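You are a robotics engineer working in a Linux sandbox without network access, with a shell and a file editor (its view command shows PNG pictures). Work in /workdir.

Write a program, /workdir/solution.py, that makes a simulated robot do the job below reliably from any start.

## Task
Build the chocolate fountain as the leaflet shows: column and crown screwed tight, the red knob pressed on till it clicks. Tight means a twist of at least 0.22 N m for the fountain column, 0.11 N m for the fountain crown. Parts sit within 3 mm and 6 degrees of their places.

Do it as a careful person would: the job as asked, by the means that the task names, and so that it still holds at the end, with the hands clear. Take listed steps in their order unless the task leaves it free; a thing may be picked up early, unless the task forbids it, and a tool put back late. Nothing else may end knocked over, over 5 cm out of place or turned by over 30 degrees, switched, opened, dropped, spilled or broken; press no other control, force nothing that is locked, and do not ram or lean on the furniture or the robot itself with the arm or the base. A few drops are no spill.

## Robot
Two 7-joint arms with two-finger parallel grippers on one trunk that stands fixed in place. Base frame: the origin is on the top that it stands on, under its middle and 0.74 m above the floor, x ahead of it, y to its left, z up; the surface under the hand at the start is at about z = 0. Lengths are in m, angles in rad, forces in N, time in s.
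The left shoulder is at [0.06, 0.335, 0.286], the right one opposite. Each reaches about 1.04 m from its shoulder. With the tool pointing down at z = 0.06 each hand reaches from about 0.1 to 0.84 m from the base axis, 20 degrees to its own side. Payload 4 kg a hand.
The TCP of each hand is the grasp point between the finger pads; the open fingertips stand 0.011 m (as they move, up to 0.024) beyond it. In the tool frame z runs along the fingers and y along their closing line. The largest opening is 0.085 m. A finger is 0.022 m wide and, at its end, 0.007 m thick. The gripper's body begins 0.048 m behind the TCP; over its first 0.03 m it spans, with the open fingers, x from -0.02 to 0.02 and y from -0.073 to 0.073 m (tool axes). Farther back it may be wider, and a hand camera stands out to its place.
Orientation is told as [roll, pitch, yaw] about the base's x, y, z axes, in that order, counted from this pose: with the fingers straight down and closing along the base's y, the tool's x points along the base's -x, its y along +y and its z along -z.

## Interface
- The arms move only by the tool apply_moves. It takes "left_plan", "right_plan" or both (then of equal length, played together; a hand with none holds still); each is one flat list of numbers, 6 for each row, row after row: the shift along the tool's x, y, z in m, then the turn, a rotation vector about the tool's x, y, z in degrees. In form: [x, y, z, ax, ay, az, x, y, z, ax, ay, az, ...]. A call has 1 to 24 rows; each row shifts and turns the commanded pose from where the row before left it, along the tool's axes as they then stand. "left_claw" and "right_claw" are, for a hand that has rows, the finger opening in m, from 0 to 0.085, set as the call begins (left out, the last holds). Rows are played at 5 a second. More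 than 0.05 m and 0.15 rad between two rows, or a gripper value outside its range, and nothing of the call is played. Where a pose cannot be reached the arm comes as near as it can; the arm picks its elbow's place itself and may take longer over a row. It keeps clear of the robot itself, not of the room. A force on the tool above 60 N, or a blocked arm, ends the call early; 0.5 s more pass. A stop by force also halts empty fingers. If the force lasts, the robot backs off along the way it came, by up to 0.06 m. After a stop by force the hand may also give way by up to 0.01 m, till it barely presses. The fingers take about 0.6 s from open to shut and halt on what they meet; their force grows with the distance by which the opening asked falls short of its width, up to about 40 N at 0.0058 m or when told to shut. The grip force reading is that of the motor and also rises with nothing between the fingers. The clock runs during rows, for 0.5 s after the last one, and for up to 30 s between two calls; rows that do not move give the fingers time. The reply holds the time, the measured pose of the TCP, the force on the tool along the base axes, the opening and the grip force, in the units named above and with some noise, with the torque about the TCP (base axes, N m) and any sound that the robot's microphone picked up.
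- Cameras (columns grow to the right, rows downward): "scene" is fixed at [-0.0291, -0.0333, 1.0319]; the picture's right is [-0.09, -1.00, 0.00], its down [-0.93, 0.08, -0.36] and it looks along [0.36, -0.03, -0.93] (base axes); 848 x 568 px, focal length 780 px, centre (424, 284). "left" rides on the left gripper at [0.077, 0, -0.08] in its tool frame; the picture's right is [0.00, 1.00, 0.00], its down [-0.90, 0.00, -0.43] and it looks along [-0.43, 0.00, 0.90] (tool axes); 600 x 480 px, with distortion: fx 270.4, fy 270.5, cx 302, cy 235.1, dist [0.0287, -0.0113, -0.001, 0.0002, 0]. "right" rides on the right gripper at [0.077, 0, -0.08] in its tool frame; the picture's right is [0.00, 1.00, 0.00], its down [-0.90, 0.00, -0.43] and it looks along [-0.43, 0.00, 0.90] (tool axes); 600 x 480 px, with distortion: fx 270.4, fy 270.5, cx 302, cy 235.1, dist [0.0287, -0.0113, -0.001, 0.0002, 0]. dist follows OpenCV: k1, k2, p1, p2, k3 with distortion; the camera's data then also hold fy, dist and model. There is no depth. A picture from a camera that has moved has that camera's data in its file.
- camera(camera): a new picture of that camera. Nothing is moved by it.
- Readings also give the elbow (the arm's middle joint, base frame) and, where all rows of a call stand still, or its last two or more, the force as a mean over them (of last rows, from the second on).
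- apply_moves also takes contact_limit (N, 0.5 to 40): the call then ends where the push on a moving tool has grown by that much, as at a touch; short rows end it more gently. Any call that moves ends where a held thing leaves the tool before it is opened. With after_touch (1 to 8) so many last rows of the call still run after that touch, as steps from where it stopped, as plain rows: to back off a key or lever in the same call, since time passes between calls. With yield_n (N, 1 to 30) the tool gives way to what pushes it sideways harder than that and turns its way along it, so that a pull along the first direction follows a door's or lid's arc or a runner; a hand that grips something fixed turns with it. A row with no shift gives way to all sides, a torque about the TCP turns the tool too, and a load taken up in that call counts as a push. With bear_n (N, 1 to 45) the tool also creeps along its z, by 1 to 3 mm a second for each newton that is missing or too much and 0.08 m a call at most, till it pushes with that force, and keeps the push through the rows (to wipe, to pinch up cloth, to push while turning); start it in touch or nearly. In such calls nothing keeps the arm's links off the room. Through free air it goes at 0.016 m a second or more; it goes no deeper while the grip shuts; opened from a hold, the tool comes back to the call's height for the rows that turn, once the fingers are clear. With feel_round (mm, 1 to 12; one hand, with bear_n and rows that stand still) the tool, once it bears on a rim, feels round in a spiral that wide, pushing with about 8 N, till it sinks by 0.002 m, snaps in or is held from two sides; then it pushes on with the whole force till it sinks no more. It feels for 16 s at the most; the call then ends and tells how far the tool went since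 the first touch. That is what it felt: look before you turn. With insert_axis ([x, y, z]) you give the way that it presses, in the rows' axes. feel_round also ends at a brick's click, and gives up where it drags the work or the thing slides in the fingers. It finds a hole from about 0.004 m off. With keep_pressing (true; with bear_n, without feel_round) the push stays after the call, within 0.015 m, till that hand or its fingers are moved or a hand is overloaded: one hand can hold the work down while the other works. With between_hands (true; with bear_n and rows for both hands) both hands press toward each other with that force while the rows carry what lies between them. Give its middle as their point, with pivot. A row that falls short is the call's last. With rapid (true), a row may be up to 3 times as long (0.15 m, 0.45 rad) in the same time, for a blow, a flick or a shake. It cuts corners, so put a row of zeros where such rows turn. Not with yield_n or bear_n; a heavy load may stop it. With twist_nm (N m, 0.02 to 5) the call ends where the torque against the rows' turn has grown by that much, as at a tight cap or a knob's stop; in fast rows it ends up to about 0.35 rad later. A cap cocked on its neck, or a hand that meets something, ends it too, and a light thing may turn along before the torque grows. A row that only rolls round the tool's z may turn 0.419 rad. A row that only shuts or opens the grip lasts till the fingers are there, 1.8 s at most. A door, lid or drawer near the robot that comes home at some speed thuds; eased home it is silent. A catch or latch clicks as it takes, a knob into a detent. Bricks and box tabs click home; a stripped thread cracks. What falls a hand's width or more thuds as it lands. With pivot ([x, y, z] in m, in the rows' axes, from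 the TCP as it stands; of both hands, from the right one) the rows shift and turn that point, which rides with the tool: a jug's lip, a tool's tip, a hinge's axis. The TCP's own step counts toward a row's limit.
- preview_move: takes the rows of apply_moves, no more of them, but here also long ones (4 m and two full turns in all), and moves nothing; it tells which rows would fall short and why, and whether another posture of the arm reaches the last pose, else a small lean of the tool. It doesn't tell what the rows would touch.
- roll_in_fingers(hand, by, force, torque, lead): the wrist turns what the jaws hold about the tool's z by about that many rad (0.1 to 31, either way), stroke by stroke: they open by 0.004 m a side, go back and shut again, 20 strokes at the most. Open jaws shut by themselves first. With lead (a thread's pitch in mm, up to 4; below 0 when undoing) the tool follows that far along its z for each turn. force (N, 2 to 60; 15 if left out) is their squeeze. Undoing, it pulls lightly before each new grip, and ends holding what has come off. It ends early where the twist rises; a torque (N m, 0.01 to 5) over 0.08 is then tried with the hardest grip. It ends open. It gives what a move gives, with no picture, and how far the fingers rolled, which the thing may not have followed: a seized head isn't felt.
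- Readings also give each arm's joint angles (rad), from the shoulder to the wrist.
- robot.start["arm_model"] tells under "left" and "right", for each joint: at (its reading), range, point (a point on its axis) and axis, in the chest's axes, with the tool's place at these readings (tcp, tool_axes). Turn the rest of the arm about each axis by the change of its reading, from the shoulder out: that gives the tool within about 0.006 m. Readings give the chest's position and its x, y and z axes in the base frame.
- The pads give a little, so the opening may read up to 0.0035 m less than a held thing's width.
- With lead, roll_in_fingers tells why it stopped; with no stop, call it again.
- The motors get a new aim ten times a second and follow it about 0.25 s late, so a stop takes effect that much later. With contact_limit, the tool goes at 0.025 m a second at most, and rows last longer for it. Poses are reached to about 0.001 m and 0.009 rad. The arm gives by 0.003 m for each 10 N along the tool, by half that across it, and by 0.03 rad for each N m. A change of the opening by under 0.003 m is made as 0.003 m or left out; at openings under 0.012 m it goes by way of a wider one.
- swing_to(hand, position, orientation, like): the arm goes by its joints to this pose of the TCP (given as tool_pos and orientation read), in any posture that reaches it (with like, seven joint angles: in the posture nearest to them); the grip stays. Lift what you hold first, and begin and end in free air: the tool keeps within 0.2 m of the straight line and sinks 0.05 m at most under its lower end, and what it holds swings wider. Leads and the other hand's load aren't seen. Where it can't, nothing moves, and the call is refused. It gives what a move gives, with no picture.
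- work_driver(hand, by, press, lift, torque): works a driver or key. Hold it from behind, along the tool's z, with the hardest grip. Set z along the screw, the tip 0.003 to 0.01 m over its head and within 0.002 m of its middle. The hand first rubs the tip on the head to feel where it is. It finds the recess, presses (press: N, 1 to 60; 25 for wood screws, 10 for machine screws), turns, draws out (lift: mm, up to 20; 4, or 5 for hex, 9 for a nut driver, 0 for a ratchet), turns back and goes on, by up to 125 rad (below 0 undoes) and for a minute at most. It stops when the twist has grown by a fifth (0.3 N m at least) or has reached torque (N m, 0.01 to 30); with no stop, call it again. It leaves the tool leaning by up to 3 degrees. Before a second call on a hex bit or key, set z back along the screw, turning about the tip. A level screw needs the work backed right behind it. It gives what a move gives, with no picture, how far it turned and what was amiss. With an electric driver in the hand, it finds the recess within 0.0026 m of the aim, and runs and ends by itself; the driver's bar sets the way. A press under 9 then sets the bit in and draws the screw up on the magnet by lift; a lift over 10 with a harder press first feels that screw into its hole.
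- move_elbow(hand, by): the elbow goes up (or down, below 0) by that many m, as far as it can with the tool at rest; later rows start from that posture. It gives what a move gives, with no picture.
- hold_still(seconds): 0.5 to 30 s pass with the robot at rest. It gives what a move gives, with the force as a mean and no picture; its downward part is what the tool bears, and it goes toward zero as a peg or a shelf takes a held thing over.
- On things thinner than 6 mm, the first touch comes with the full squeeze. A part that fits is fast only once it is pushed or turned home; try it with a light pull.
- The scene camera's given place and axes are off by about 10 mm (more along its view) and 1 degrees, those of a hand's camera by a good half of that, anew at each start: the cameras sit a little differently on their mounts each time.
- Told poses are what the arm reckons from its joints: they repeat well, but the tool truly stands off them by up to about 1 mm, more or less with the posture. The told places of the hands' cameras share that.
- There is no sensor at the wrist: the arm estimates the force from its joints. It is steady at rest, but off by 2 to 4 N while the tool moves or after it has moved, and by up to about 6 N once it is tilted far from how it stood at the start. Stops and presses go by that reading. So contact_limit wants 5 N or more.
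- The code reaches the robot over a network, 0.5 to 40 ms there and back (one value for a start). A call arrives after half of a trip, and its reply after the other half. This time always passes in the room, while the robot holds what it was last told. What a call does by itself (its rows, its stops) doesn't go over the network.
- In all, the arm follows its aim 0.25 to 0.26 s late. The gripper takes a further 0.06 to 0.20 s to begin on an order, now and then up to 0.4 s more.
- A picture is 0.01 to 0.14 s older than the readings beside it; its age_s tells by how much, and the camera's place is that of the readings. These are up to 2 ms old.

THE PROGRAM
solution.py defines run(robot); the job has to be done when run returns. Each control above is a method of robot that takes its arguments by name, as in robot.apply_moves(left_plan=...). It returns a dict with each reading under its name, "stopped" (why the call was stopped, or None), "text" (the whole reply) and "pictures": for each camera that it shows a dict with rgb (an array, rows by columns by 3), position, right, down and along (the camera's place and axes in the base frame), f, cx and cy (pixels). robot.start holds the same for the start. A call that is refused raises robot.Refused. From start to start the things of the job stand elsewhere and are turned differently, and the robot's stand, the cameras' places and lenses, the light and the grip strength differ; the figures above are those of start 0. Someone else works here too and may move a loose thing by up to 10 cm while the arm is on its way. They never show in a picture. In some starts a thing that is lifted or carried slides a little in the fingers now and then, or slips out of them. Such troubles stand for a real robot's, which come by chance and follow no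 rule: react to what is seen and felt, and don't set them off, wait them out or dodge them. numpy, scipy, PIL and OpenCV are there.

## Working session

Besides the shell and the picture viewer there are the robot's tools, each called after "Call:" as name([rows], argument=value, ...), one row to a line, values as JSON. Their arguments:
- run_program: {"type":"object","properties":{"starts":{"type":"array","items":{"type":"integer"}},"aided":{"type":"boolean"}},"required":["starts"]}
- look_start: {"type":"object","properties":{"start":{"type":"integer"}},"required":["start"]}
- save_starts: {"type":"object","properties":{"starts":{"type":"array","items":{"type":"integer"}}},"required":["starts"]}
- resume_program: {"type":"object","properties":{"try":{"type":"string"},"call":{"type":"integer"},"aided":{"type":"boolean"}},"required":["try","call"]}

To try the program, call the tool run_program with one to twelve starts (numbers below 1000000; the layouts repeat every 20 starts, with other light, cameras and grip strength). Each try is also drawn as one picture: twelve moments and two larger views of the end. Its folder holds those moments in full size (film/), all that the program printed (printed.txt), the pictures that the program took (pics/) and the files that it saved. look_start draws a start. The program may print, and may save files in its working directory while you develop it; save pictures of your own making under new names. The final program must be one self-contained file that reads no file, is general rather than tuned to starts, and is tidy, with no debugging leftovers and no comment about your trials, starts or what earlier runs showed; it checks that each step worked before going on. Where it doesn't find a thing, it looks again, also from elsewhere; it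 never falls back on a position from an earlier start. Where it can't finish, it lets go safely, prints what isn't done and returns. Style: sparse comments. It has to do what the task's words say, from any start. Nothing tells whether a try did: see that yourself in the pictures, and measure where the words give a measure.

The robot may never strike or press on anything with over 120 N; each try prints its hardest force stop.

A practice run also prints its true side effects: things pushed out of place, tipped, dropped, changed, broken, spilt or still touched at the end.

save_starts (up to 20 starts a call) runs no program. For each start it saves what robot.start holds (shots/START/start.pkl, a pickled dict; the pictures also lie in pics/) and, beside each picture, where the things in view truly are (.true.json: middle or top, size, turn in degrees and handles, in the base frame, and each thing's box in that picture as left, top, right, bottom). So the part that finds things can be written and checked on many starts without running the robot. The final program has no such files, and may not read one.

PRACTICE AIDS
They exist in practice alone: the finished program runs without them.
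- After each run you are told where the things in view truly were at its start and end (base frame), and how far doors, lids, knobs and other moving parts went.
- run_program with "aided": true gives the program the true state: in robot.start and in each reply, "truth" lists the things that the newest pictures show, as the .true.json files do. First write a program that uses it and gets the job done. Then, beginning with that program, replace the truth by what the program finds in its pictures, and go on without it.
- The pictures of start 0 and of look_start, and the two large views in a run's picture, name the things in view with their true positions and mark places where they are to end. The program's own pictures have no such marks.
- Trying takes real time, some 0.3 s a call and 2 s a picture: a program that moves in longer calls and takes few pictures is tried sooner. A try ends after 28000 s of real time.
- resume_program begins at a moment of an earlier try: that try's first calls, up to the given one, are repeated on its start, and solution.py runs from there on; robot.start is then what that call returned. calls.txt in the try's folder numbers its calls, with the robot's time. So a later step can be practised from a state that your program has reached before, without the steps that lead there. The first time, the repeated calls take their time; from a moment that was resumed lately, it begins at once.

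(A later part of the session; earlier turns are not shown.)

```bash
cd /workdir; ls; wc -l src/*.py; cat build.sh; cat ed.py
```

```text
a1.py
a2.py
a3.py
a4.py
a5.py
a6.py
a7.py
a8.py
a9.py
ba0.py
build.sh
cal0.pkl
cal1.pkl
cal2.pkl
clean.py
dbg.py
dev.py
ed.py
ev.py
exp1.py
fing.py
geo.py
kin.py
lib0.py
lib1.py
lib2.py
lib3.py
lib4.py
lint.py
meas.py
mk.sh
ortho.py
pics
rect.py
runs
sc.pkl
sc.py
sc2.py
sheet.py
shots
solution.py
solution_dev.py
src
src_017
src_018
src_019
src_020
start0
summ.py
t1.py
t10.py
t11.py
t12.py
t13.py
t2.py
t3.py
t4.py
t5.py
t6.py
t7.py
t8.py
t9.py
tp.py
truth.pkl
v
vis.py
vt.py
   49 src/a_head.py
  126 src/b_shape.py
  239 src/c_vision.py
  165 src/d_arm.py
  148 src/e_cell.py
  138 src/f_sight.py
  328 src/g_job.py
 1193 total
#!/bin/bash
# build.sh [dev] : joins src/ into solution.py
cd /workdir
python3 - "$@" <<'P'
import glob,sys
t='\n\n\n'.join(open(f).read().strip('\n') for f in sorted(glob.glob('src/*.py')))+'\n'
open('clean.py','w').write(t)
for extra in sys.argv[1:]: t+='\n\n'+open(extra+'.py').read()
open('solution.py','w').write(t)
P
def sub(f,*pairs):
    f='/workdir/src/'+f+'.py' if '/' not in f and '.' not in f else f
    t=open(f).read()
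    for a,b in pairs:
        assert t.count(a)==1,(f,a,t.count(a))
        t=t.replace(a,b)
    open(f,'w').write(t)
def between(f,a,b,new):
    f='/workdir/src/'+f+'.py'
    t=open(f).read(); i=t.index(a); j=t.index(b,i) if b else len(t)
    open(f,'w').write(t[:i]+new+t[j:])
```

```bash
cd /workdir; cat src/a_head.py src/b_shape.py src/c_vision.py
```

```text
"""Builds the chocolate fountain: finds the parts with the hand cameras, stacks, screws and presses them."""
from collections import namedtuple

import cv2
import numpy as np
from scipy.optimize import least_squares
from scipy.spatial.distance import cdist
from scipy.spatial.transform import Rotation as Rot

UP = np.array([0.0, 0.0, 1.0])
DOWN = np.diag([-1.0, 1.0, -1.0])
CAMERA_AT = np.array([0.077, 0.0, -0.08])
TRAY = 0.004
FINEST_TURN = 0.009


def unit(v):
    return v / (np.linalg.norm(v, axis=-1, keepdims=True) + 1e-12)


def orient(yaw=0.0, pitch=0.0, roll=0.0):
    return Rot.from_euler('xyz', [roll, pitch, yaw], degrees=True).as_matrix() @ DOWN


def spin(degrees):
    return Rot.from_euler('z', degrees, degrees=True).as_matrix()


def tilted(axis):
    """The shortest turn that takes the vertical into this axis."""
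    x, y, z = axis
    k = 1 / (1 + z)
    return np.array([[1 - k * x * x, -k * x * y, x], [-k * x * y, 1 - k * y * y, y], [-x, -y, z]])


def flat(v):
    return v * [1, 1, 0]


def circle(r, z, n):
    a = np.linspace(0, 2 * np.pi, n, endpoint=False)
    return np.c_[r * np.cos(a), r * np.sin(a), np.full(n, z)]


def finger_reach(opening):
    """How far the fingertips stand beyond the TCP."""
    return 0.05715 * np.sqrt(1 - (opening / 0.1143 - 0.099) ** 2) - 0.0327


class Shape:
    """A body of revolution: half sections, circular edges and straight flanks as (radius, height) in mm.

    Its pose is (foot, axis).
    """
    CELL = 0.0005

    def __init__(self, sections, rings, flanks=(), colour='pale'):
        self.sections = [np.array(s) / 1000 for s in sections]
        self.rings = np.reshape(rings, (-1, 2)) / 1000
        self.flanks = np.reshape(flanks, (-1, 2, 2)) / 1000
        self.colour = colour
        self.radius, self.height = np.vstack(self.sections).max(0)
        solid = np.zeros((int(self.height / self.CELL) + 4, int(self.radius / self.CELL) + 4), np.uint8)
        for section in self.sections:
            cv2.fillPoly(solid, [np.rint(section / self.CELL + [0, 1]).astype(np.int32)], 1)
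        self.solid = cv2.erode(solid, np.ones((3, 3), np.uint8)) > 0
        cells = np.argwhere(self.solid) * self.CELL
        z, r = cells[np.random.default_rng(0).choice(len(cells), 40)].T
        self.inside = circle(1, 0, 40) * r[:, None] + UP * z[:, None]

    @classmethod
    def stack(cls, levels):
        """Shapes at their heights as one, which is known by the colour of the second."""
        raised = [(shape, UP[1:] * z) for shape, z in levels]
        whole = cls([(s + up) * 1000 for shape, up in raised for s in shape.sections],
                    np.vstack([shape.rings + up for shape, up in raised]) * 1000,
                    np.vstack([shape.flanks + up for shape, up in raised]) * 1000)
        whole.inside = levels[1][0].inside + UP * levels[1][1]
        return whole

    def hides(self, pose, points, eye):
        R = tilted(pose[1])
        points, eye = (points - pose[0]) @ R, (eye - pose[0]) @ R
        way = unit(eye - points)
        nearest = ((UP * self.height / 2 - points) * way).sum(1)
        span = np.hypot(self.radius, self.height / 2)
        near = np.linalg.norm(points + way * nearest[:, None] - UP * self.height / 2, axis=1) < span
        steps = np.maximum(nearest[near, None] + np.arange(-span, span, 0.0015), 0.001).astype(np.float32)
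        x, y, z = (p[:, None] + w[:, None] * steps for p, w in zip(np.float32(points[near].T), np.float32(way[near].T)))
        rows, columns = self.solid.shape
        r = np.minimum(np.sqrt(x * x + y * y) / self.CELL + 0.5, columns - 1).astype(int)
        near[near] = self.solid[(z / self.CELL + 1.5).clip(0, rows - 1).astype(int), r].any(1)
        return near

    def outline(self, pose, eye, spacing):
        """Points and tangents, in the shape's own axes, of the lines that it may show to an eye."""
        eye = (eye - pose[0]) @ tilted(pose[1])
        points = [circle(r, z, int(np.clip(2 * np.pi * r / spacing, 12, 100))) for r, z in self.rings]
        tangents = [unit(np.cross(UP, ring)) for ring in points]
        for (r0, z0), (r1, z1) in self.flanks:
            cos = (r0 + (r1 - r0) / (z1 - z0) * (eye[2] - z0)) / (np.hypot(eye[0], eye[1]) + 1e-9)
            if abs(cos) > 0.9:
                continue
            for a in np.arctan2(eye[1], eye[0]) + np.array([1, -1]) * np.arccos(cos):
                low, high = (np.array([r * np.cos(a), r * np.sin(a), z]) for r, z in ((r0, z0), (r1, z1)))
                n = int(np.clip(np.linalg.norm(np.cross(high - low, unit(eye - low))) / spacing, 2, 30))
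                points.append(low + np.linspace(0.1, 0.9, n)[:, None] * (high - low))
                tangents.append(np.tile(unit(high - low), (n, 1)))
        return np.vstack(points), np.vstack(tangents)


def tier(skirt, outer, inner):
    waist = (skirt + outer) / 2 + 2
    return Shape([[(skirt, 0), (waist, 12), (outer, 20), (outer, 32), (inner, 32), (inner, 20), (waist - 3, 10),
                   (skirt - 3, 0)]],
                 [(outer, 32), (inner, 32), (skirt, 0), (outer, 20), (inner, 20)], [((outer, 20), (outer, 32))])


SHAPES = {
    'base': Shape([[(0, 0), (60, 0), (60, 7), (72, 7), (62.5, 51), (58.5, 55), (12.5, 55), (12.5, 70), (10, 73),
                    (3, 73), (3, 83), (0, 83)]],
                  [(72.3, 6.5), (58.3, 54.5), (12.6, 70)], [((71.5, 9), (63, 50))], 'red'),
    'basin': Shape([[(13, 0), (62, 0), (82, 12), (92, 34), (86.8, 34), (77, 14), (60, 3), (13, 3)]],
                   [(92.1, 34), (86.8, 34), (13.2, 3)]),
    'column': Shape([[(13, 0), (24.5, 0), (24.5, 39), (22, 40), (22, 74.5), (19.5, 75.5), (19.5, 110), (17, 111),
                      (17, 149), (13, 149)]],
                    [(17, 149), (13.1, 149), (19.5, 110), (22, 74.5), (24.5, 39), (24.5, 0)],
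                    [((24.5, 0), (24.5, 39)), ((22, 41), (22, 74)), ((19.5, 76), (19.5, 110)),
                     ((17, 112), (17, 146))]),
    'auger': Shape([[(0, 0), (11.3, 0), (11.3, 10), (10, 10), (10, 130), (5.9, 130), (5.9, 179), (0, 180)]],
                   [(5.7, 179), (5.75, 178.9), (11.3, 0)], [((5.9, 135), (5.9, 179)), ((10.6, 0), (10.6, 130))],
                   'dark'),
    'large tier': tier(66.8, 26.5, 22.4),
    'middle tier': tier(53.8, 24.1, 19.8),
    'small tier': tier(40.8, 21.6, 17.4),
    'crown': Shape([[(18, 0), (22, 0), (22, 12), (27.8, 20), (27.8, 29), (25.6, 29), (25.6, 21), (19, 13),
                     (12.8, 13), (12.8, 10), (18, 10)]],
                   [(27.8, 29), (25.6, 29), (22, 0), (12.8, 13), (27.8, 20)],
                   [((27.8, 20), (27.8, 29)), ((22, 0), (22, 12))], 'gold'),
    'knob': Shape([[(0, 0), (10.8, 0), (10.8, 19.4), (7.2, 23), (0, 23)]],
                  [(10.8, 19.4), (7.2, 23), (10.6, 0)], [((10.8, 0), (10.8, 19))], 'red'),
}
HOLDER = Shape([[(0, 0), (14.3, 0), (14.3, 27), (0, 27)]], [])
POST = Shape([[(0, 0), (45, 0), (45, 300), (0, 300)]], [])

# Width and opening of the grip, height of the fingertips on the part, leans of the hand, the height at which the part
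# comes to rest on the fountain, the heights on the way down at which it is lined up by sight, and its sideways play.
Part = namedtuple('Part', 'width opening tips leans rest sights play')
LEANS = (0, -20, -35, 20)
PARTS = {
    'basin': Part(0.005, 0.026, 0.016, (21.3, -21.3), 0.055, (0.092,), 0.003),
    'column': Part(0.034, 0.06, 0.122, LEANS, 0.064, (0.092,), 0.003),
    'auger': Part(0.012, 0.04, 0.147, LEANS[:3], 0.073, (), 0.0025),
    'large tier': Part(0.053, 0.085, 0.0215, (65,), 0.080, (0.192, 0.118), 0.0015),
    'middle tier': Part(0.048, 0.08, 0.0215, (65,), 0.115, (0.192, 0.153), 0.0015),
    'small tier': Part(0.043, 0.075, 0.0215, (65,), 0.150, (0.192,), 0.0015),
    'crown': Part(0.0556, 0.085, 0.014, LEANS, 0.204, (0.215,), 0.0015),
    'knob': Part(0.0216, 0.05, 0.008, LEANS, 0.2445, (0.260,), 0.0015),
}
# The twist to screw with, and the twist that a part then has to bear. What the crown bears, the column bears too.
TORQUES = {'column': 0.27, 'crown': 0.18}
PROOF_TWIST = 0.32
THREAD_PITCH, THREAD_LENGTH = 0.003, 0.006


def grasp(name, lean):
    """The tool's pose in the part's own axes, and how far it backs off to clear the part's top."""
    part, angle = PARTS[name], np.radians(lean)
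    if name == 'basin':
        R = orient(roll=lean)
        tip = np.array([0.0, -0.0893 * np.sign(lean), SHAPES[name].height]) + 0.018 * R[:, 2]
    else:
        R = orient(pitch=lean)
        tip = UP * (part.tips + 0.011 * (np.cos(angle) + abs(np.sin(angle)))) + 0.011 * R[:, 2]
    return tip - finger_reach(part.width) * R[:, 2], R, (SHAPES[name].height + 0.016 - part.tips) / np.cos(angle)
# What an outline weighs against a guess (per square pixel), and by how much blur may make a thing seem wider.
EVIDENCE, SWELLING = 250, 0.0003


class View:
    """A hand camera's picture. The mount is the camera's shift and turn from where it is told to be."""

    def __init__(self, picture, tool, opening, mount):
        self.focus = np.array([picture['f'], picture.get('fy', picture['f'])])
        self.middle = np.array([picture['cx'], picture['cy']])
        lens = np.diag([*self.focus, 1.0])
        lens[:2, 2] = self.middle
        rgb = np.float32(picture['rgb'])
        self.size = np.array(rgb.shape[1::-1])
        maps = cv2.initUndistortRectifyMap(lens, np.array(picture.get('dist', np.zeros(5)), float), None, lens,
                                           rgb.shape[1::-1], cv2.CV_32FC1)
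        self.image = cv2.GaussianBlur(cv2.remap(rgb, *maps, cv2.INTER_CUBIC, borderMode=cv2.BORDER_REPLICATE),
                                      (0, 0), 0.7).clip(0, 255)
        self.frame = cv2.erode(cv2.remap(np.ones(rgb.shape[:2], np.uint8), *maps, cv2.INTER_NEAREST),
                               np.ones((9, 9), np.uint8), borderValue=0)
        axes = np.column_stack([picture['right'], picture['down'], picture['along']])
        self.told = np.array(picture['position'], float), Rot.from_matrix(axes).as_matrix()
        self.tool, self.opening = tool, opening
        self.find_edges()
        self.find_colours()
        self.remount(mount)

    def find_edges(self):
        gx, gy = (cv2.Sobel(self.image, cv2.CV_32F, *d, scale=1 / 8) for d in ((1, 0), (0, 1)))
        doubled = (gx * gx - gy * gy).mean(2) + 2j * (gx * gy).mean(2)
        slope, angle = np.sqrt(np.abs(doubled)), np.angle(doubled) / 2
        self.grain = max(0.8, float(np.median(slope)))
        y, x = np.indices(slope.shape, np.float32)
        sides = [cv2.remap(slope, x + s * np.cos(angle), y + s * np.sin(angle), cv2.INTER_LINEAR) for s in (1, -1)]
        ridge = (slope >= np.maximum(*sides)) * self.trust(slope)
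        thin = np.dstack([ridge * np.cos(2 * angle), ridge * np.sin(2 * angle)]).astype(np.float32)
        self.fields = []
        for blur in (2.2, 1.0):
            field = cv2.GaussianBlur(thin, (0, 0), blur) * np.float32(2.5 * blur)
            self.fields.append(field / np.maximum(1, np.linalg.norm(field, axis=2, keepdims=True)))

    def find_colours(self):
        r, g, b = np.moveaxis(self.image, 2, 0)
        total = r + g + b + 10
        red = ((r - 2 * g + b) / total - 0.06) / 0.12
        self.colours = {'red': red.clip(0, 1),
                        'gold': np.minimum((0.2 - b / total) / 0.06, 1 - red).clip(0, 1),
                        'pale': np.minimum((b / total - 0.22) / 0.05, 1 - red).clip(0, 1),
                        'dark': ((100 - self.image.max(2)) / 40).clip(0, 1)}

    def trust(self, slope):
        return slope ** 2 / (slope ** 2 + (3 * self.grain) ** 2)

    def placed(self, mount):
        return self.told[0] + self.told[1] @ mount[:3], self.told[1] @ Rot.from_rotvec(mount[3:]).as_matrix()

    def remount(self, mount):
        self.eye, self.axes = self.placed(mount)
        w, tip = self.opening / 2, finger_reach(self.opening)
        gripper = [[(0.022, y, -0.046) for y in (-0.04, 0.04)] + [(0.04, y, -0.075) for y in (-0.04, 0.04)]]
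        for s in (1, -1):
            gripper.append([(0.012, s * (w + y), tip + z)
                            for y, z in ((-0.001, 0.001), (0.009, 0.001), (0.018, -0.04), (-0.001, -0.04))])
            gripper.append([(0.021, s * y, z) for y, z in ((w + 0.003, tip - 0.034), (w + 0.025, tip - 0.032),
                                                           (0.08, -0.06), (0.006, -0.07))])
        self.free = self.frame.copy()
        for block in gripper:
            corners = np.vstack([block, np.array(block) * [-1, 1, 1]]) @ self.tool[1].T + self.tool[0]
            cv2.fillConvexPoly(self.free, cv2.convexHull(np.rint(self.project(corners)).astype(np.int32)), 0)

    def project(self, points, mount=None):
        eye, axes = (self.eye, self.axes) if mount is None else self.placed(mount)
        q = (points - eye) @ axes
        return q[..., :2] / np.maximum(q[..., 2:], 0.01) * self.focus + self.middle

    def read(self, plane, pixels, how=cv2.INTER_LINEAR):
        flat = np.float32(pixels).reshape(len(pixels), -1, 2)
        return cv2.remap(plane, flat, None, how).reshape(*pixels.shape[:-1], *plane.shape[2:])

    def shows(self, points):
        return self.read(self.free, self.project(points), cv2.INTER_NEAREST) > 0

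    def lines(self, shape, pose, others=(), step=2.5):
        """Visible outline points in the shape's axes, and their normals. Dark shapes show only their contour."""
        distance = np.linalg.norm(self.eye - pose[0] - pose[1] * shape.height / 2)
        points, tangents = shape.outline(pose, self.eye, step * distance / self.focus[0])
        R = tilted(pose[1])
        world = pose[0] + points @ R.T
        seen = self.shows(world)
        behind = world + unit(world - self.eye) * (0.3 if shape.colour == 'dark' else 0)
        seen[seen] = ~shape.hides(pose, behind[seen], self.eye)
        for other, at in others:
            seen[seen] = ~other.hides(at, world[seen], self.eye)
        along = unit(self.project(world[seen] + 1e-4 * tangents[seen] @ R.T) - self.project(world[seen]))
        return points[seen], along[:, ::-1] * [-1, 1]

    def match(self, points, normals, level):
        """For each placing of an outline, the summed agreement of the picture's edges with it."""
        x, y = normals.T
        return (self.read(self.fields[level], self.project(points)) * np.c_[x * x - y * y, 2 * x * y]).sum((1, 2))

    def tint(self, shape, points):
        seen = self.shows(points)
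        return (self.read(self.colours[shape.colour], self.project(points)) * seen).sum(-1) / (seen.sum(-1) + 1)

    def edges(self, points, normals, reach):
        """The edge nearest to each point along its normal, and how clearly it runs the right way."""
        pixels, steps = self.project(points), np.arange(-reach - 1, reach + 1.01, 0.5)
        beside = np.array([-1.0, 0.0, 1.0])[:, None] * (normals[:, None, ::-1] * [1, -1])
        grid = (pixels[:, None] + beside)[:, None] + (steps[:, None] * normals[:, None])[:, :, None]
        colours = self.read(self.image, grid, cv2.INTER_CUBIC)
        slope = np.linalg.norm((colours[:, 2:] - colours[:, :-2]).mean(2), axis=2) / np.sqrt(3)
        skew = np.linalg.norm(colours[:, 2:-2, 2] - colours[:, 2:-2, 0], axis=2) / np.sqrt(3)
        before, at, after = slope[:, :-2], slope[:, 1:-1], slope[:, 2:]
        clear = ((at >= before) & (at > after)) * at ** 2 / (at ** 2 + skew ** 2 + (1.2 * self.grain) ** 2)
        best = np.arange(len(pixels)), (clear * self.trust(at) / (1 + (steps[2:-2] / reach) ** 2)).argmax(1)
        a, b, c = before[best], at[best], after[best]
        shift = steps[2:-2][best[1]] + 0.5 * np.clip((a - c) / (2 * (a - 2 * b + c) - 1e-9), -0.5, 0.5)
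        return pixels + normals * shift[:, None], clear[best]


def carried(pose, points):
    return pose[0] + points @ tilted(pose[1]).T


def fit(views, shape, pose, spread, others=(), pivot=0.0):
    """The best pose near the given one, and the share of the visible outline that the pictures bear out.

    Spread is the doubt sideways, in height and in tilt; tilts are about the height pivot.
    """
    scale = np.array(spread)[[0, 0, 1, 2, 2]]
    frame = tilted(pose[1])
    rng = np.random.default_rng(0)

    def moved(x):
        axis = unit(frame @ np.r_[x[3:5] * scale[3:], 1.0])
        return pose[0] + x[:3] * scale[:3] + pivot * (pose[1] - axis), axis

    def placed(x, points):
        return carried(moved(x), points + x[5] * SWELLING * unit(flat(points)))

    def outlines(at, step):
        found = [(view, *view.lines(shape, at, others, step)) for view in views]
        return [line for line in found if len(line[1]) >= 8]

    def agreement(xs, level):
        total = 0
        for view, points, normals in rough:
            x, y, z = (points - UP * pivot).T
            ways = np.stack([np.tile(e, (len(x), 1)) for e in np.eye(3)]
                            + [np.c_[z, 0 * z, -x] @ frame.T, np.c_[0 * z, z, -y] @ frame.T])
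            total = total + view.match(carried(pose, points) + np.tensordot(xs * scale, ways, 1), normals, level)
        return total / sum(len(line[1]) for line in rough) - 0.004 * (xs ** 2).sum(1)

    def polish(x):
        lines = outlines(moved(x), 2.5)
        if not lines:
            return moved(x), 0.0
        x = np.r_[x, 0.0]
        for reach in (2.5, 1.5):
            marks = [view.edges(placed(x, points), normals, reach) for view, points, normals in lines]
            trust = np.concatenate([w for _, w in marks])
            gap, *beside = (np.concatenate([((view.project(placed(at, points)) - found) * normals).sum(1)
                                            for (view, points, normals), (found, _) in zip(lines, marks)])
                            for at in (x, *(x + 0.1 * np.eye(6))))
            slopes = (np.array(beside) - gap) / 0.1
            gap -= x @ slopes
            for _ in range(8):
                weight = EVIDENCE / (len(gap) + 40) * trust ** 2 / np.hypot(1, (gap + x @ slopes) * trust / 0.3)
                x = np.linalg.solve(slopes * weight @ slopes.T + np.eye(6), -slopes * weight @ gap)
        return moved(x), float(np.mean(trust * np.exp(-((gap + x @ slopes) / 1.2) ** 2)) - 0.003 * x[:5] @ x[:5])

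    rough = outlines(pose, 5.0)
    if not rough:
        return pose, 0.0
    xs = rng.normal(size=(3000, 5)) * rng.uniform(0.3, 1.6, (3000, 1))
    for level, keep, step in ((0, 60, 0.3), (0, 60, 0.15), (1, 30, 0.07)):
        xs = xs[np.argsort(-agreement(xs, level))[:keep]]
        xs = np.vstack([xs, np.repeat(xs, 25, 0) + rng.normal(size=(25 * keep, 5)) * step])
    return max(map(polish, (np.zeros(5), xs[agreement(xs, 1).argmax()])), key=lambda found: found[1])


def scan(views, shape, middle, half, z, taken=()):
    """The likeliest places, within a rectangle, for a shape standing upright at height z."""
    tile = 0.06
    steps = np.arange(-tile / 2, tile / 2, 0.003)
    offsets = np.stack(np.meshgrid(steps, steps, 0.0), -1).reshape(-1, 3)
    counts = np.ceil(np.array(half) / tile - 0.5).astype(int)
    found = []
    for cell in np.ndindex(*(2 * counts + 1)):
        foot = np.r_[middle[:2] + (cell - counts) * tile, z]
        near = sorted((view for view in views if view.shows(foot + shape.inside).mean() > 0.6),
                      key=lambda view: np.linalg.norm(view.eye - foot))[:3]
        tints = [view.tint(shape, foot + offsets[:, None] + shape.inside) for view in near]
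        if not near or np.mean(tints, 0).max() < 0.4:
            continue
        lines = [(view, *view.lines(shape, (foot, UP), step=4.0)) for view in near]
        edges = sum(view.match(foot + offsets[:, None] + points, normals, 0) / (len(points) + 10)
                    for view, points, normals in lines if len(points))
        score = np.mean(tints, 0) * edges / (len(near) + 0.3)
        for other, at in taken:
            score[np.linalg.norm((foot + offsets - at[0])[:, :2], axis=1) < 0.8 * max(other.radius, shape.radius)] = 0
        found.append((score.max(), foot + offsets[score.argmax()]))
    return [foot for _, foot in sorted(found, key=lambda entry: -entry[0])[:4]]


def detect(views, shape, middle, half, z, taken=(), doubt=0.0005):
    best = None, 0.0
    for foot in scan(views, shape, middle, half, z, taken):
        near = [view for view in views if view.shows(foot + shape.inside).mean() > 0.6]
        if len(near) >= min(2, len(views)):
            pose, score = fit(near, shape, (foot, UP), (0.002 + doubt, doubt, 0.002), taken)
            score *= min(1, 1.3 * np.mean([view.tint(shape, carried(pose, shape.inside)) for view in near]))
            best = max(best, (pose, score), key=lambda found: found[1])
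    return best


def solve_mount(sightings, mount):
    """The mount that makes several views of upright parts agree. A sighting is (view, name, pose, other parts)."""
    names = sorted({name for _, name, _, _ in sightings})
    marks = []
    for view, name, pose, others in sightings:
        points, normals = view.lines(SHAPES[name], pose, others)
        marks.append((view, name, points, normals, *view.edges(carried(pose, points), normals, 1.5)))

    def misfit(x):
        feet = dict(zip(names, x[6:].reshape(-1, 3)))
        edges = [((view.project(feet[name] + points, x[:6]) - found) * normals).sum(1) * weight
                 for view, name, points, normals, found, weight in marks]
        return np.concatenate(edges + [x[:3] / 0.01, x[3:6] / 0.01, (x[8::3] - levels) / 0.00002])

    levels = np.array([0.0 if name == 'base' else TRAY for name in names])
    feet = [np.median([pose[0] for _, other, pose, _ in sightings if other == name], 0) for name in names]
    x = np.r_[mount, np.c_[np.array(feet)[:, :2], levels].ravel()]
    for scale in (3.0, 0.4):
        x = least_squares(misfit, x, loss='soft_l1', f_scale=scale, x_scale=0.001, max_nfev=40).x
    return x[:6], float(np.percentile(np.abs(misfit(x)), 80))
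```

```bash
cd /workdir; cat src/d_arm.py src/e_cell.py
```

```text
class Trouble(Exception):
    pass


def ball_joint(M, sign):
    """The angles about z, y and z that make up these turns."""
    return np.c_[np.arctan2(sign * M[:, 1, 2], sign * M[:, 0, 2]), sign * np.arccos(M[:, 2, 2].clip(-1, 1)),
                 np.arctan2(sign * M[:, 2, 1], -sign * M[:, 2, 0])]


class Chain:
    """The joints of one arm."""

    def __init__(self, start, side):
        model = start['arm_model'][side]
        chest, axes = np.array(start['chest position']), np.array(start['chest axes'])
        self.at, self.limits = np.array(model['at']), np.array(model['range'])
        self.points, self.axes = model['point'] @ axes + chest, unit(model['axis'] @ axes)
        self.tool = model['tcp'] @ axes + chest, Rot.from_matrix((model['tool_axes'] @ axes).T).as_matrix()
        joints, tcp, R = self.forward(np.vstack([np.zeros(7), np.eye(7)]))
        self.stretched = R[0]
        self.signs = np.sign(Rot.from_matrix(R[1:] @ R[0].T).as_rotvec().sum(1))
        self.shoulder = np.r_[joints[0, 0, :2], joints[0, 1, 2]]
        self.upper, self.fore, self.hand = np.diff([*joints[0, 1::2, 2], tcp[0, 2]])

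    def forward(self, q):
        R, shift, joints = np.tile(np.eye(3), (len(q), 1, 1)), 0, []
        for point, axis, angle in zip(self.points, self.axes, (q - self.at).T):
            joints.append(R @ point + shift)
            R = R @ Rot.from_rotvec(angle[:, None] * axis).as_matrix()
            shift = joints[-1] - R @ point
        return np.stack(joints, 1), R @ self.tool[0] + shift, R @ self.tool[1]

    def postures(self, points, R, swivel=0.0):
        """Joint angles with the elbow swung out by this angle from its highest place."""
        reach = points - self.hand * R[:, 2] - self.shoulder
        x, y, z = reach.T
        cos = (x * x + y * y + z * z - self.upper ** 2 - self.fore ** 2) / (2 * self.upper * self.fore)
        bend = np.arccos(cos.clip(-1, 1))
        lean = np.arctan2(np.hypot(x, y), z) - np.angle(self.upper + self.fore * np.exp(1j * bend))
        upper = Rot.from_rotvec(swivel * unit(reach)) * Rot.from_euler('ZY', np.c_[np.arctan2(y, x), lean])
        wrist = (upper * Rot.from_euler('Y', bend[:, None])).inv().as_matrix() @ R @ self.stretched.T
        return np.c_[ball_joint(upper.as_matrix(), np.sign(lean)), bend, ball_joint(wrist, 1)] * self.signs

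    def ease(self, q):
        """How far a run of postures keeps from joint limits, singular postures and jumps."""
        limits = np.minimum(q - self.limits[:, 0], self.limits[:, 1] - q) * [1, 1, 1, 2.5, 1, 1, 1]
        return min(limits.min(), q[:, 3].min() - 0.3, np.abs(q[:, 5]).min() - 0.2, 1 - np.abs(np.diff(q, axis=0)).max())

    def body(self, q, opening, load=()):
        """Balls that cover the arm, the hand and the points of its load, for each posture."""
        joints, tcp, R = self.forward(q)
        w, tip = opening / 2, finger_reach(opening)
        hand = np.array([(0, 0, z, 0.047) for z in (-0.31, -0.25, -0.2, -0.15, -0.11)] + [(0.05, 0, -0.13, 0.035)]
                        + [ball for s in (1, -1) for ball in (
                            (0.072, s * 0.03, -0.105, 0.03), (0, s * (0.032 + w / 2), -0.06, 0.022),
                            (0, s * (w + 0.012), tip - 0.04, 0.018), (0, s * (w + 0.003), tip - 0.01, 0.013))]
                        + [(*point, 0.003) for point in load])
        links = np.concatenate([np.linspace(joints[:, i], joints[:, i + 2], 5, axis=1)[:, 1:] for i in (1, 3)], 1)
        return (np.concatenate([links, tcp[:, None] + hand[:, :3] @ R.transpose(0, 2, 1)], 1),
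                np.r_[np.full(8, 0.052), hand[:, 3]])


class Arm:
    """One arm's moves and readings. What it holds is (name, foot, axis) in the tool's axes."""

    def __init__(self, robot, side, readings):
        self.robot, self.side, self.readings = robot, side, readings
        self.chain = Chain(robot.start, side)
        self.mount = np.zeros(6)
        self.held = None
        self.parked = False
        self.clicked = False

    def read(self, what):
        return np.array(self.readings[f'{self.side}_{what}'], float)

    @property
    def pose(self):
        return self.read('tool_pos'), Rot.from_euler('xyz', self.read('orientation')).as_matrix() @ DOWN

    @property
    def joints(self):
        return self.read('joint angles')

    @property
    def opening(self):
        return float(self.read('grip_width').clip(0, 0.085))

    @property
    def held_pose(self):
        p, R = self.pose
        return p + R @ self.held[1], R @ self.held[2]

    @property
    def load(self):
        if not self.held:
            return np.zeros((0, 3))
        shape = SHAPES[self.held[0]]
        return carried(self.held[1:], np.vstack([circle(shape.radius, z, 10) for z in (0, shape.height)]))

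    def hold(self, name, pose):
        p, R = self.pose
        self.held = name, (pose[0] - p) @ R, pose[1] @ R

    def call(self, control, **arguments):
        try:
            reply = getattr(self.robot, control)(**arguments)
        except self.robot.Refused as refusal:
            raise Trouble(f'a move was refused: {refusal}') from None
        self.readings.update(reply)
        sounds = ' '.join(line for line in reply['text'].split('\n') if 'heard' in line)
        self.clicked |= 'snap' in sounds or 'click' in sounds
        if self.held and ('left the tool' in (reply['stopped'] or '') or self.opening < PARTS[self.held[0]].width / 2):
            name, self.held = self.held[0], None
            raise Trouble(f'the {name} slipped from the fingers')
        return reply

    def play(self, rows, claw=None, **options):
        if claw is not None:
            options[f'{self.side}_claw'] = claw
        return self.call('apply_moves', **{f'{self.side}_plan': np.ravel(rows).tolist()}, **options)

    def line(self, p, R=None, step=0.035, **options):
        here, axes = self.pose
        turn = np.zeros(3) if R is None else Rot.from_matrix(axes.T @ R).as_rotvec()
        turn *= np.linalg.norm(turn) > FINEST_TURN
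        n = int(np.clip(np.ceil(max(np.linalg.norm(p - here) / step, np.linalg.norm(turn) / 0.12)), 1, 24))
        shifts = Rot.from_rotvec(-np.arange(n)[:, None] / n * turn).apply((p - here) @ axes / n)
        return self.play(np.c_[shifts, np.tile(np.degrees(turn) / n, (n, 1))], **options)['stopped']

    def go(self, p, R=None, **options):
        stopped = self.line(p, R, **options)
        if stopped or np.linalg.norm(self.pose[0] - p) > 0.02:
            raise Trouble(f'the {self.side} hand did not get through: {stopped or "out of reach"}')

    def settle(self, target, R, point=np.zeros(3), slack=0.0008):
        """Brings a point that rides with the tool to the target."""
        for _ in range(4):
            here, axes = self.pose
            shift = target - here - axes @ point
            if Rot.from_matrix(axes.T @ R).magnitude() > FINEST_TURN:
                self.go(target - R @ point, R)
            elif np.linalg.norm(shift * [1, 1, 0.5]) > slack:
                self.go(here + shift)
            else:
                break

    def grip(self, opening):
        self.play(np.zeros((4, 6)), opening)

    def swing(self, goal):
        start = self.joints
        pieces = int(np.ceil((np.abs(goal - start) / [1, 1, 1, 1, 1, 1, 2.6]).max() + 1e-6))
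        stages = np.linspace(start, goal, pieces + 1)[1:]
        for q, p, R in zip(stages, *self.chain.forward(stages)[1:]):
            reply = self.call('swing_to', hand=self.side, position=p.tolist(), like=q.tolist(),
                              orientation=Rot.from_matrix(R @ DOWN).as_euler('xyz').tolist())
            if reply['stopped']:
                raise Trouble(f'the {self.side} arm did not get through: {reply["stopped"]}')

    def look(self):
        self.call('hold_still', seconds=0.5)
        picture = self.robot.camera(camera=self.side)['pictures'][self.side]
        return View(picture, self.pose, self.opening, self.mount)
# A way is a run of straight moves at one orientation. It begins above everything that stands on the table.
Way = namedtuple('Way', 'R points bias')
Plan = namedtuple('Plan', 'cost R points posture')


class Cell:
    """Where things stand, and how the arms get about among them. The base's place stands for all built on it."""

    def __init__(self, robot):
        readings = dict(robot.start)
        self.arms = [Arm(robot, side, readings) for side in ('right', 'left')]
        self.places = {}
        self.built = {'base': 0.0}
        self.fixtures = [(np.zeros(3), 0.08, 0.4)]
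        self.far, self.left = 0.44, 0.41
        self.rng = np.random.default_rng(0)
        self.variety = 0.0
        self.rests = {}
        for arm, y in zip(self.arms, (-0.48, 0.31)):
            self.rests[arm] = arm.chain.postures(np.array([[0.25, y, 0.45]]), orient(180))[0]

    def shape(self, name):
        if name == 'base' and len(self.built) > 1:
            return Shape.stack([(SHAPES[part], z) for part, z in self.built.items()])
        return SHAPES[name]

    def level(self, name):
        return self.places['base'][0] + UP * self.built[name], UP

    def standing(self, *spare):
        things = [(SHAPES[name], pose) for name, pose in self.places.items() if name not in (*spare, 'base')]
        if 'base' not in spare and 'base' in self.places:
            things += [(SHAPES[name], self.level(name)) for name in self.built if name not in spare]
        return things

    def others(self, name):
        """Everything that may hide the named thing."""
        things = self.standing(name) + [(POST, (flat(arm.chain.shoulder), UP)) for arm in self.arms]
        things += [(SHAPES[arm.held[0]], arm.held_pose) for arm in self.arms if arm.held and arm.held[0] != name]
        if name == 'auger' and name in self.places:
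            things.append((HOLDER, self.places[name]))
        return things

    @property
    def ceiling(self):
        return 0.02 + max([0.19] + [foot[2] + shape.height for shape, (foot, _) in self.standing()])

    def partner(self, arm):
        return self.arms[arm is self.arms[0]]

    def obstacles(self, arm, spare=(), parked=True):
        other = self.partner(arm)
        balls, radii = other.chain.body((self.rests[other] if parked else other.joints)[None], 0.085)
        return self.fixtures + [(foot, shape.radius, foot[2] + shape.height)
                                for shape, (foot, _) in self.standing(*spare)], balls[0], radii

    def room(self, balls, radii, obstacles):
        """The least clearance of each posture. Hands keep over the parts' own area, the less so the higher they are."""
        posts, other_balls, other_radii = obstacles
        x, y, z = np.moveaxis(balls, 2, 0)
        room = np.minimum(self.far + np.minimum(0.025 + 0.7 * z, 0.21) - x, self.left - y)
        for foot, radius, top in posts:
            room = np.minimum(room, np.hypot((np.hypot(x - foot[0], y - foot[1]) - radius).clip(0), (z - top).clip(0)))
        apart = cdist(balls.reshape(-1, 3), other_balls) - other_radii - 0.02
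        return (np.minimum(room, apart.min(1).reshape(room.shape)) - radii).min(1)

    def plan(self, arm, ways, opening, *spare):
        """The easiest and clearest of these ways for an arm, or None. Variety lets other good ways win."""
        obstacles = self.obstacles(arm, spare)
        plans = []
        for R, points, bias in ways:
            dense = np.vstack([np.linspace(a, b, 2 + int(np.linalg.norm(b - a) / 0.04))
                               for a, b in zip(points, points[1:] + points[-1:])])
            bias += self.variety * self.rng.random()
            for swivel in (0.0, -0.3, 0.3, -0.6, 0.6):
                q = arm.chain.postures(dense, R, swivel)
                ease = arm.chain.ease(q)
                room = self.room(*arm.chain.body(q, opening), obstacles).min() if ease > 0.08 else 0
                if room > 0.003:
                    detour = 0.15 * np.abs(q[0] - arm.joints)[4:] @ [1, 1, 0.3] + abs(swivel)
                    plans.append(Plan(bias + 0.15 / ease + 0.05 / room + detour, R, points, q[0]))
        return min(plans, key=lambda plan: plan.cost, default=None)

    def route(self, arm, goal):
        """A posture to pass through, so that the swing to the goal keeps clear and above everything."""
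        start, obstacles = arm.joints, self.obstacles(arm, parked=False)
        scatter = self.rng.normal(size=(300, 7)) * [0.4, 0.3, 0.3, 0.4, 0.4, 0.5, 0.8]
        vias = ((start + goal) / 2 + scatter * np.linspace(0, 1.5, 300)[:, None])
        for vias in (vias[:1], vias.clip(arm.chain.limits[:, 0] + 0.1, arm.chain.limits[:, 1] - 0.1)):
            paths = np.concatenate([np.linspace(start, vias, 12, axis=1), np.linspace(vias, goal, 12, axis=1)], 1)
            balls, radii = arm.chain.body(paths.reshape(-1, 7), arm.opening, arm.load)
            room = np.minimum(self.room(balls, radii, obstacles), (balls[..., 2] - radii).min(1) + 0.03 - self.ceiling)
            room = room.reshape(len(vias), -1)
            if room.min() >= min(0.02, room[0, 0], room[0, -1]) - 0.002:
                return None
        length = np.linalg.norm(vias - start, axis=1) + np.linalg.norm(goal - vias, axis=1)
        best = np.argmin(length + 100 * (0.025 - room).clip(0).sum(1))
        if room[best].min() < min(0.005, room[0, 0], room[0, -1]) - 0.01:
            raise Trouble(f'the {arm.side} arm has no clear way')
        return vias[best]

    def headroom(self, arm, R):
        """The TCP's height at which the hand and its load pass over everything."""
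        return self.ceiling - (np.vstack([arm.load, UP * 0.025]) @ R[2]).min().clip(max=-0.025)

    def rise(self, arm):
        p, R = arm.pose
        if p[2] < self.headroom(arm, R) - 0.01:
            arm.go(flat(p) + UP * self.headroom(arm, R), R)

    def swing(self, arm, goal):
        self.rise(arm)
        if np.abs(goal - arm.joints).max() > 0.02:
            via = self.route(arm, goal)
            if via is not None:
                arm.swing(via)
            arm.swing(goal)

    def park(self, arm):
        if not arm.parked:
            self.swing(arm, self.rests[arm])
            arm.parked = True

    def travel(self, arm, plan):
        if plan is None:
            raise Trouble(f'the {arm.side} arm cannot get there')
        self.park(self.partner(arm))
        arm.parked = False
        self.swing(arm, plan.posture)

    def overlook(self, arm, spot, yaw, height=0.0):
        """A picture from above, with the spot in the clear part of it."""
        ways = []
        for turn, lean in np.ndindex(5, 3):
            R = orient(yaw + 15 * (turn - 2), 15 * (1 - lean))
            z = max(height, self.headroom(arm, R))
            ways.append(Way(R, [aimed(spot, R, R @ [-0.25, 0, 1], z)], 0.3 * abs(turn - 2) + abs(lean - 1)))
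        plan = self.plan(arm, ways, arm.opening)
        if plan:
            self.travel(arm, plan)
            return arm.look()
        return None


def aimed(spot, R, ray, z):
    """The TCP's place at height z from which the camera sees a spot along a ray."""
    eye = R @ CAMERA_AT
    return spot - ray * (spot[2] - z - eye[2]) / ray[2] - eye
```

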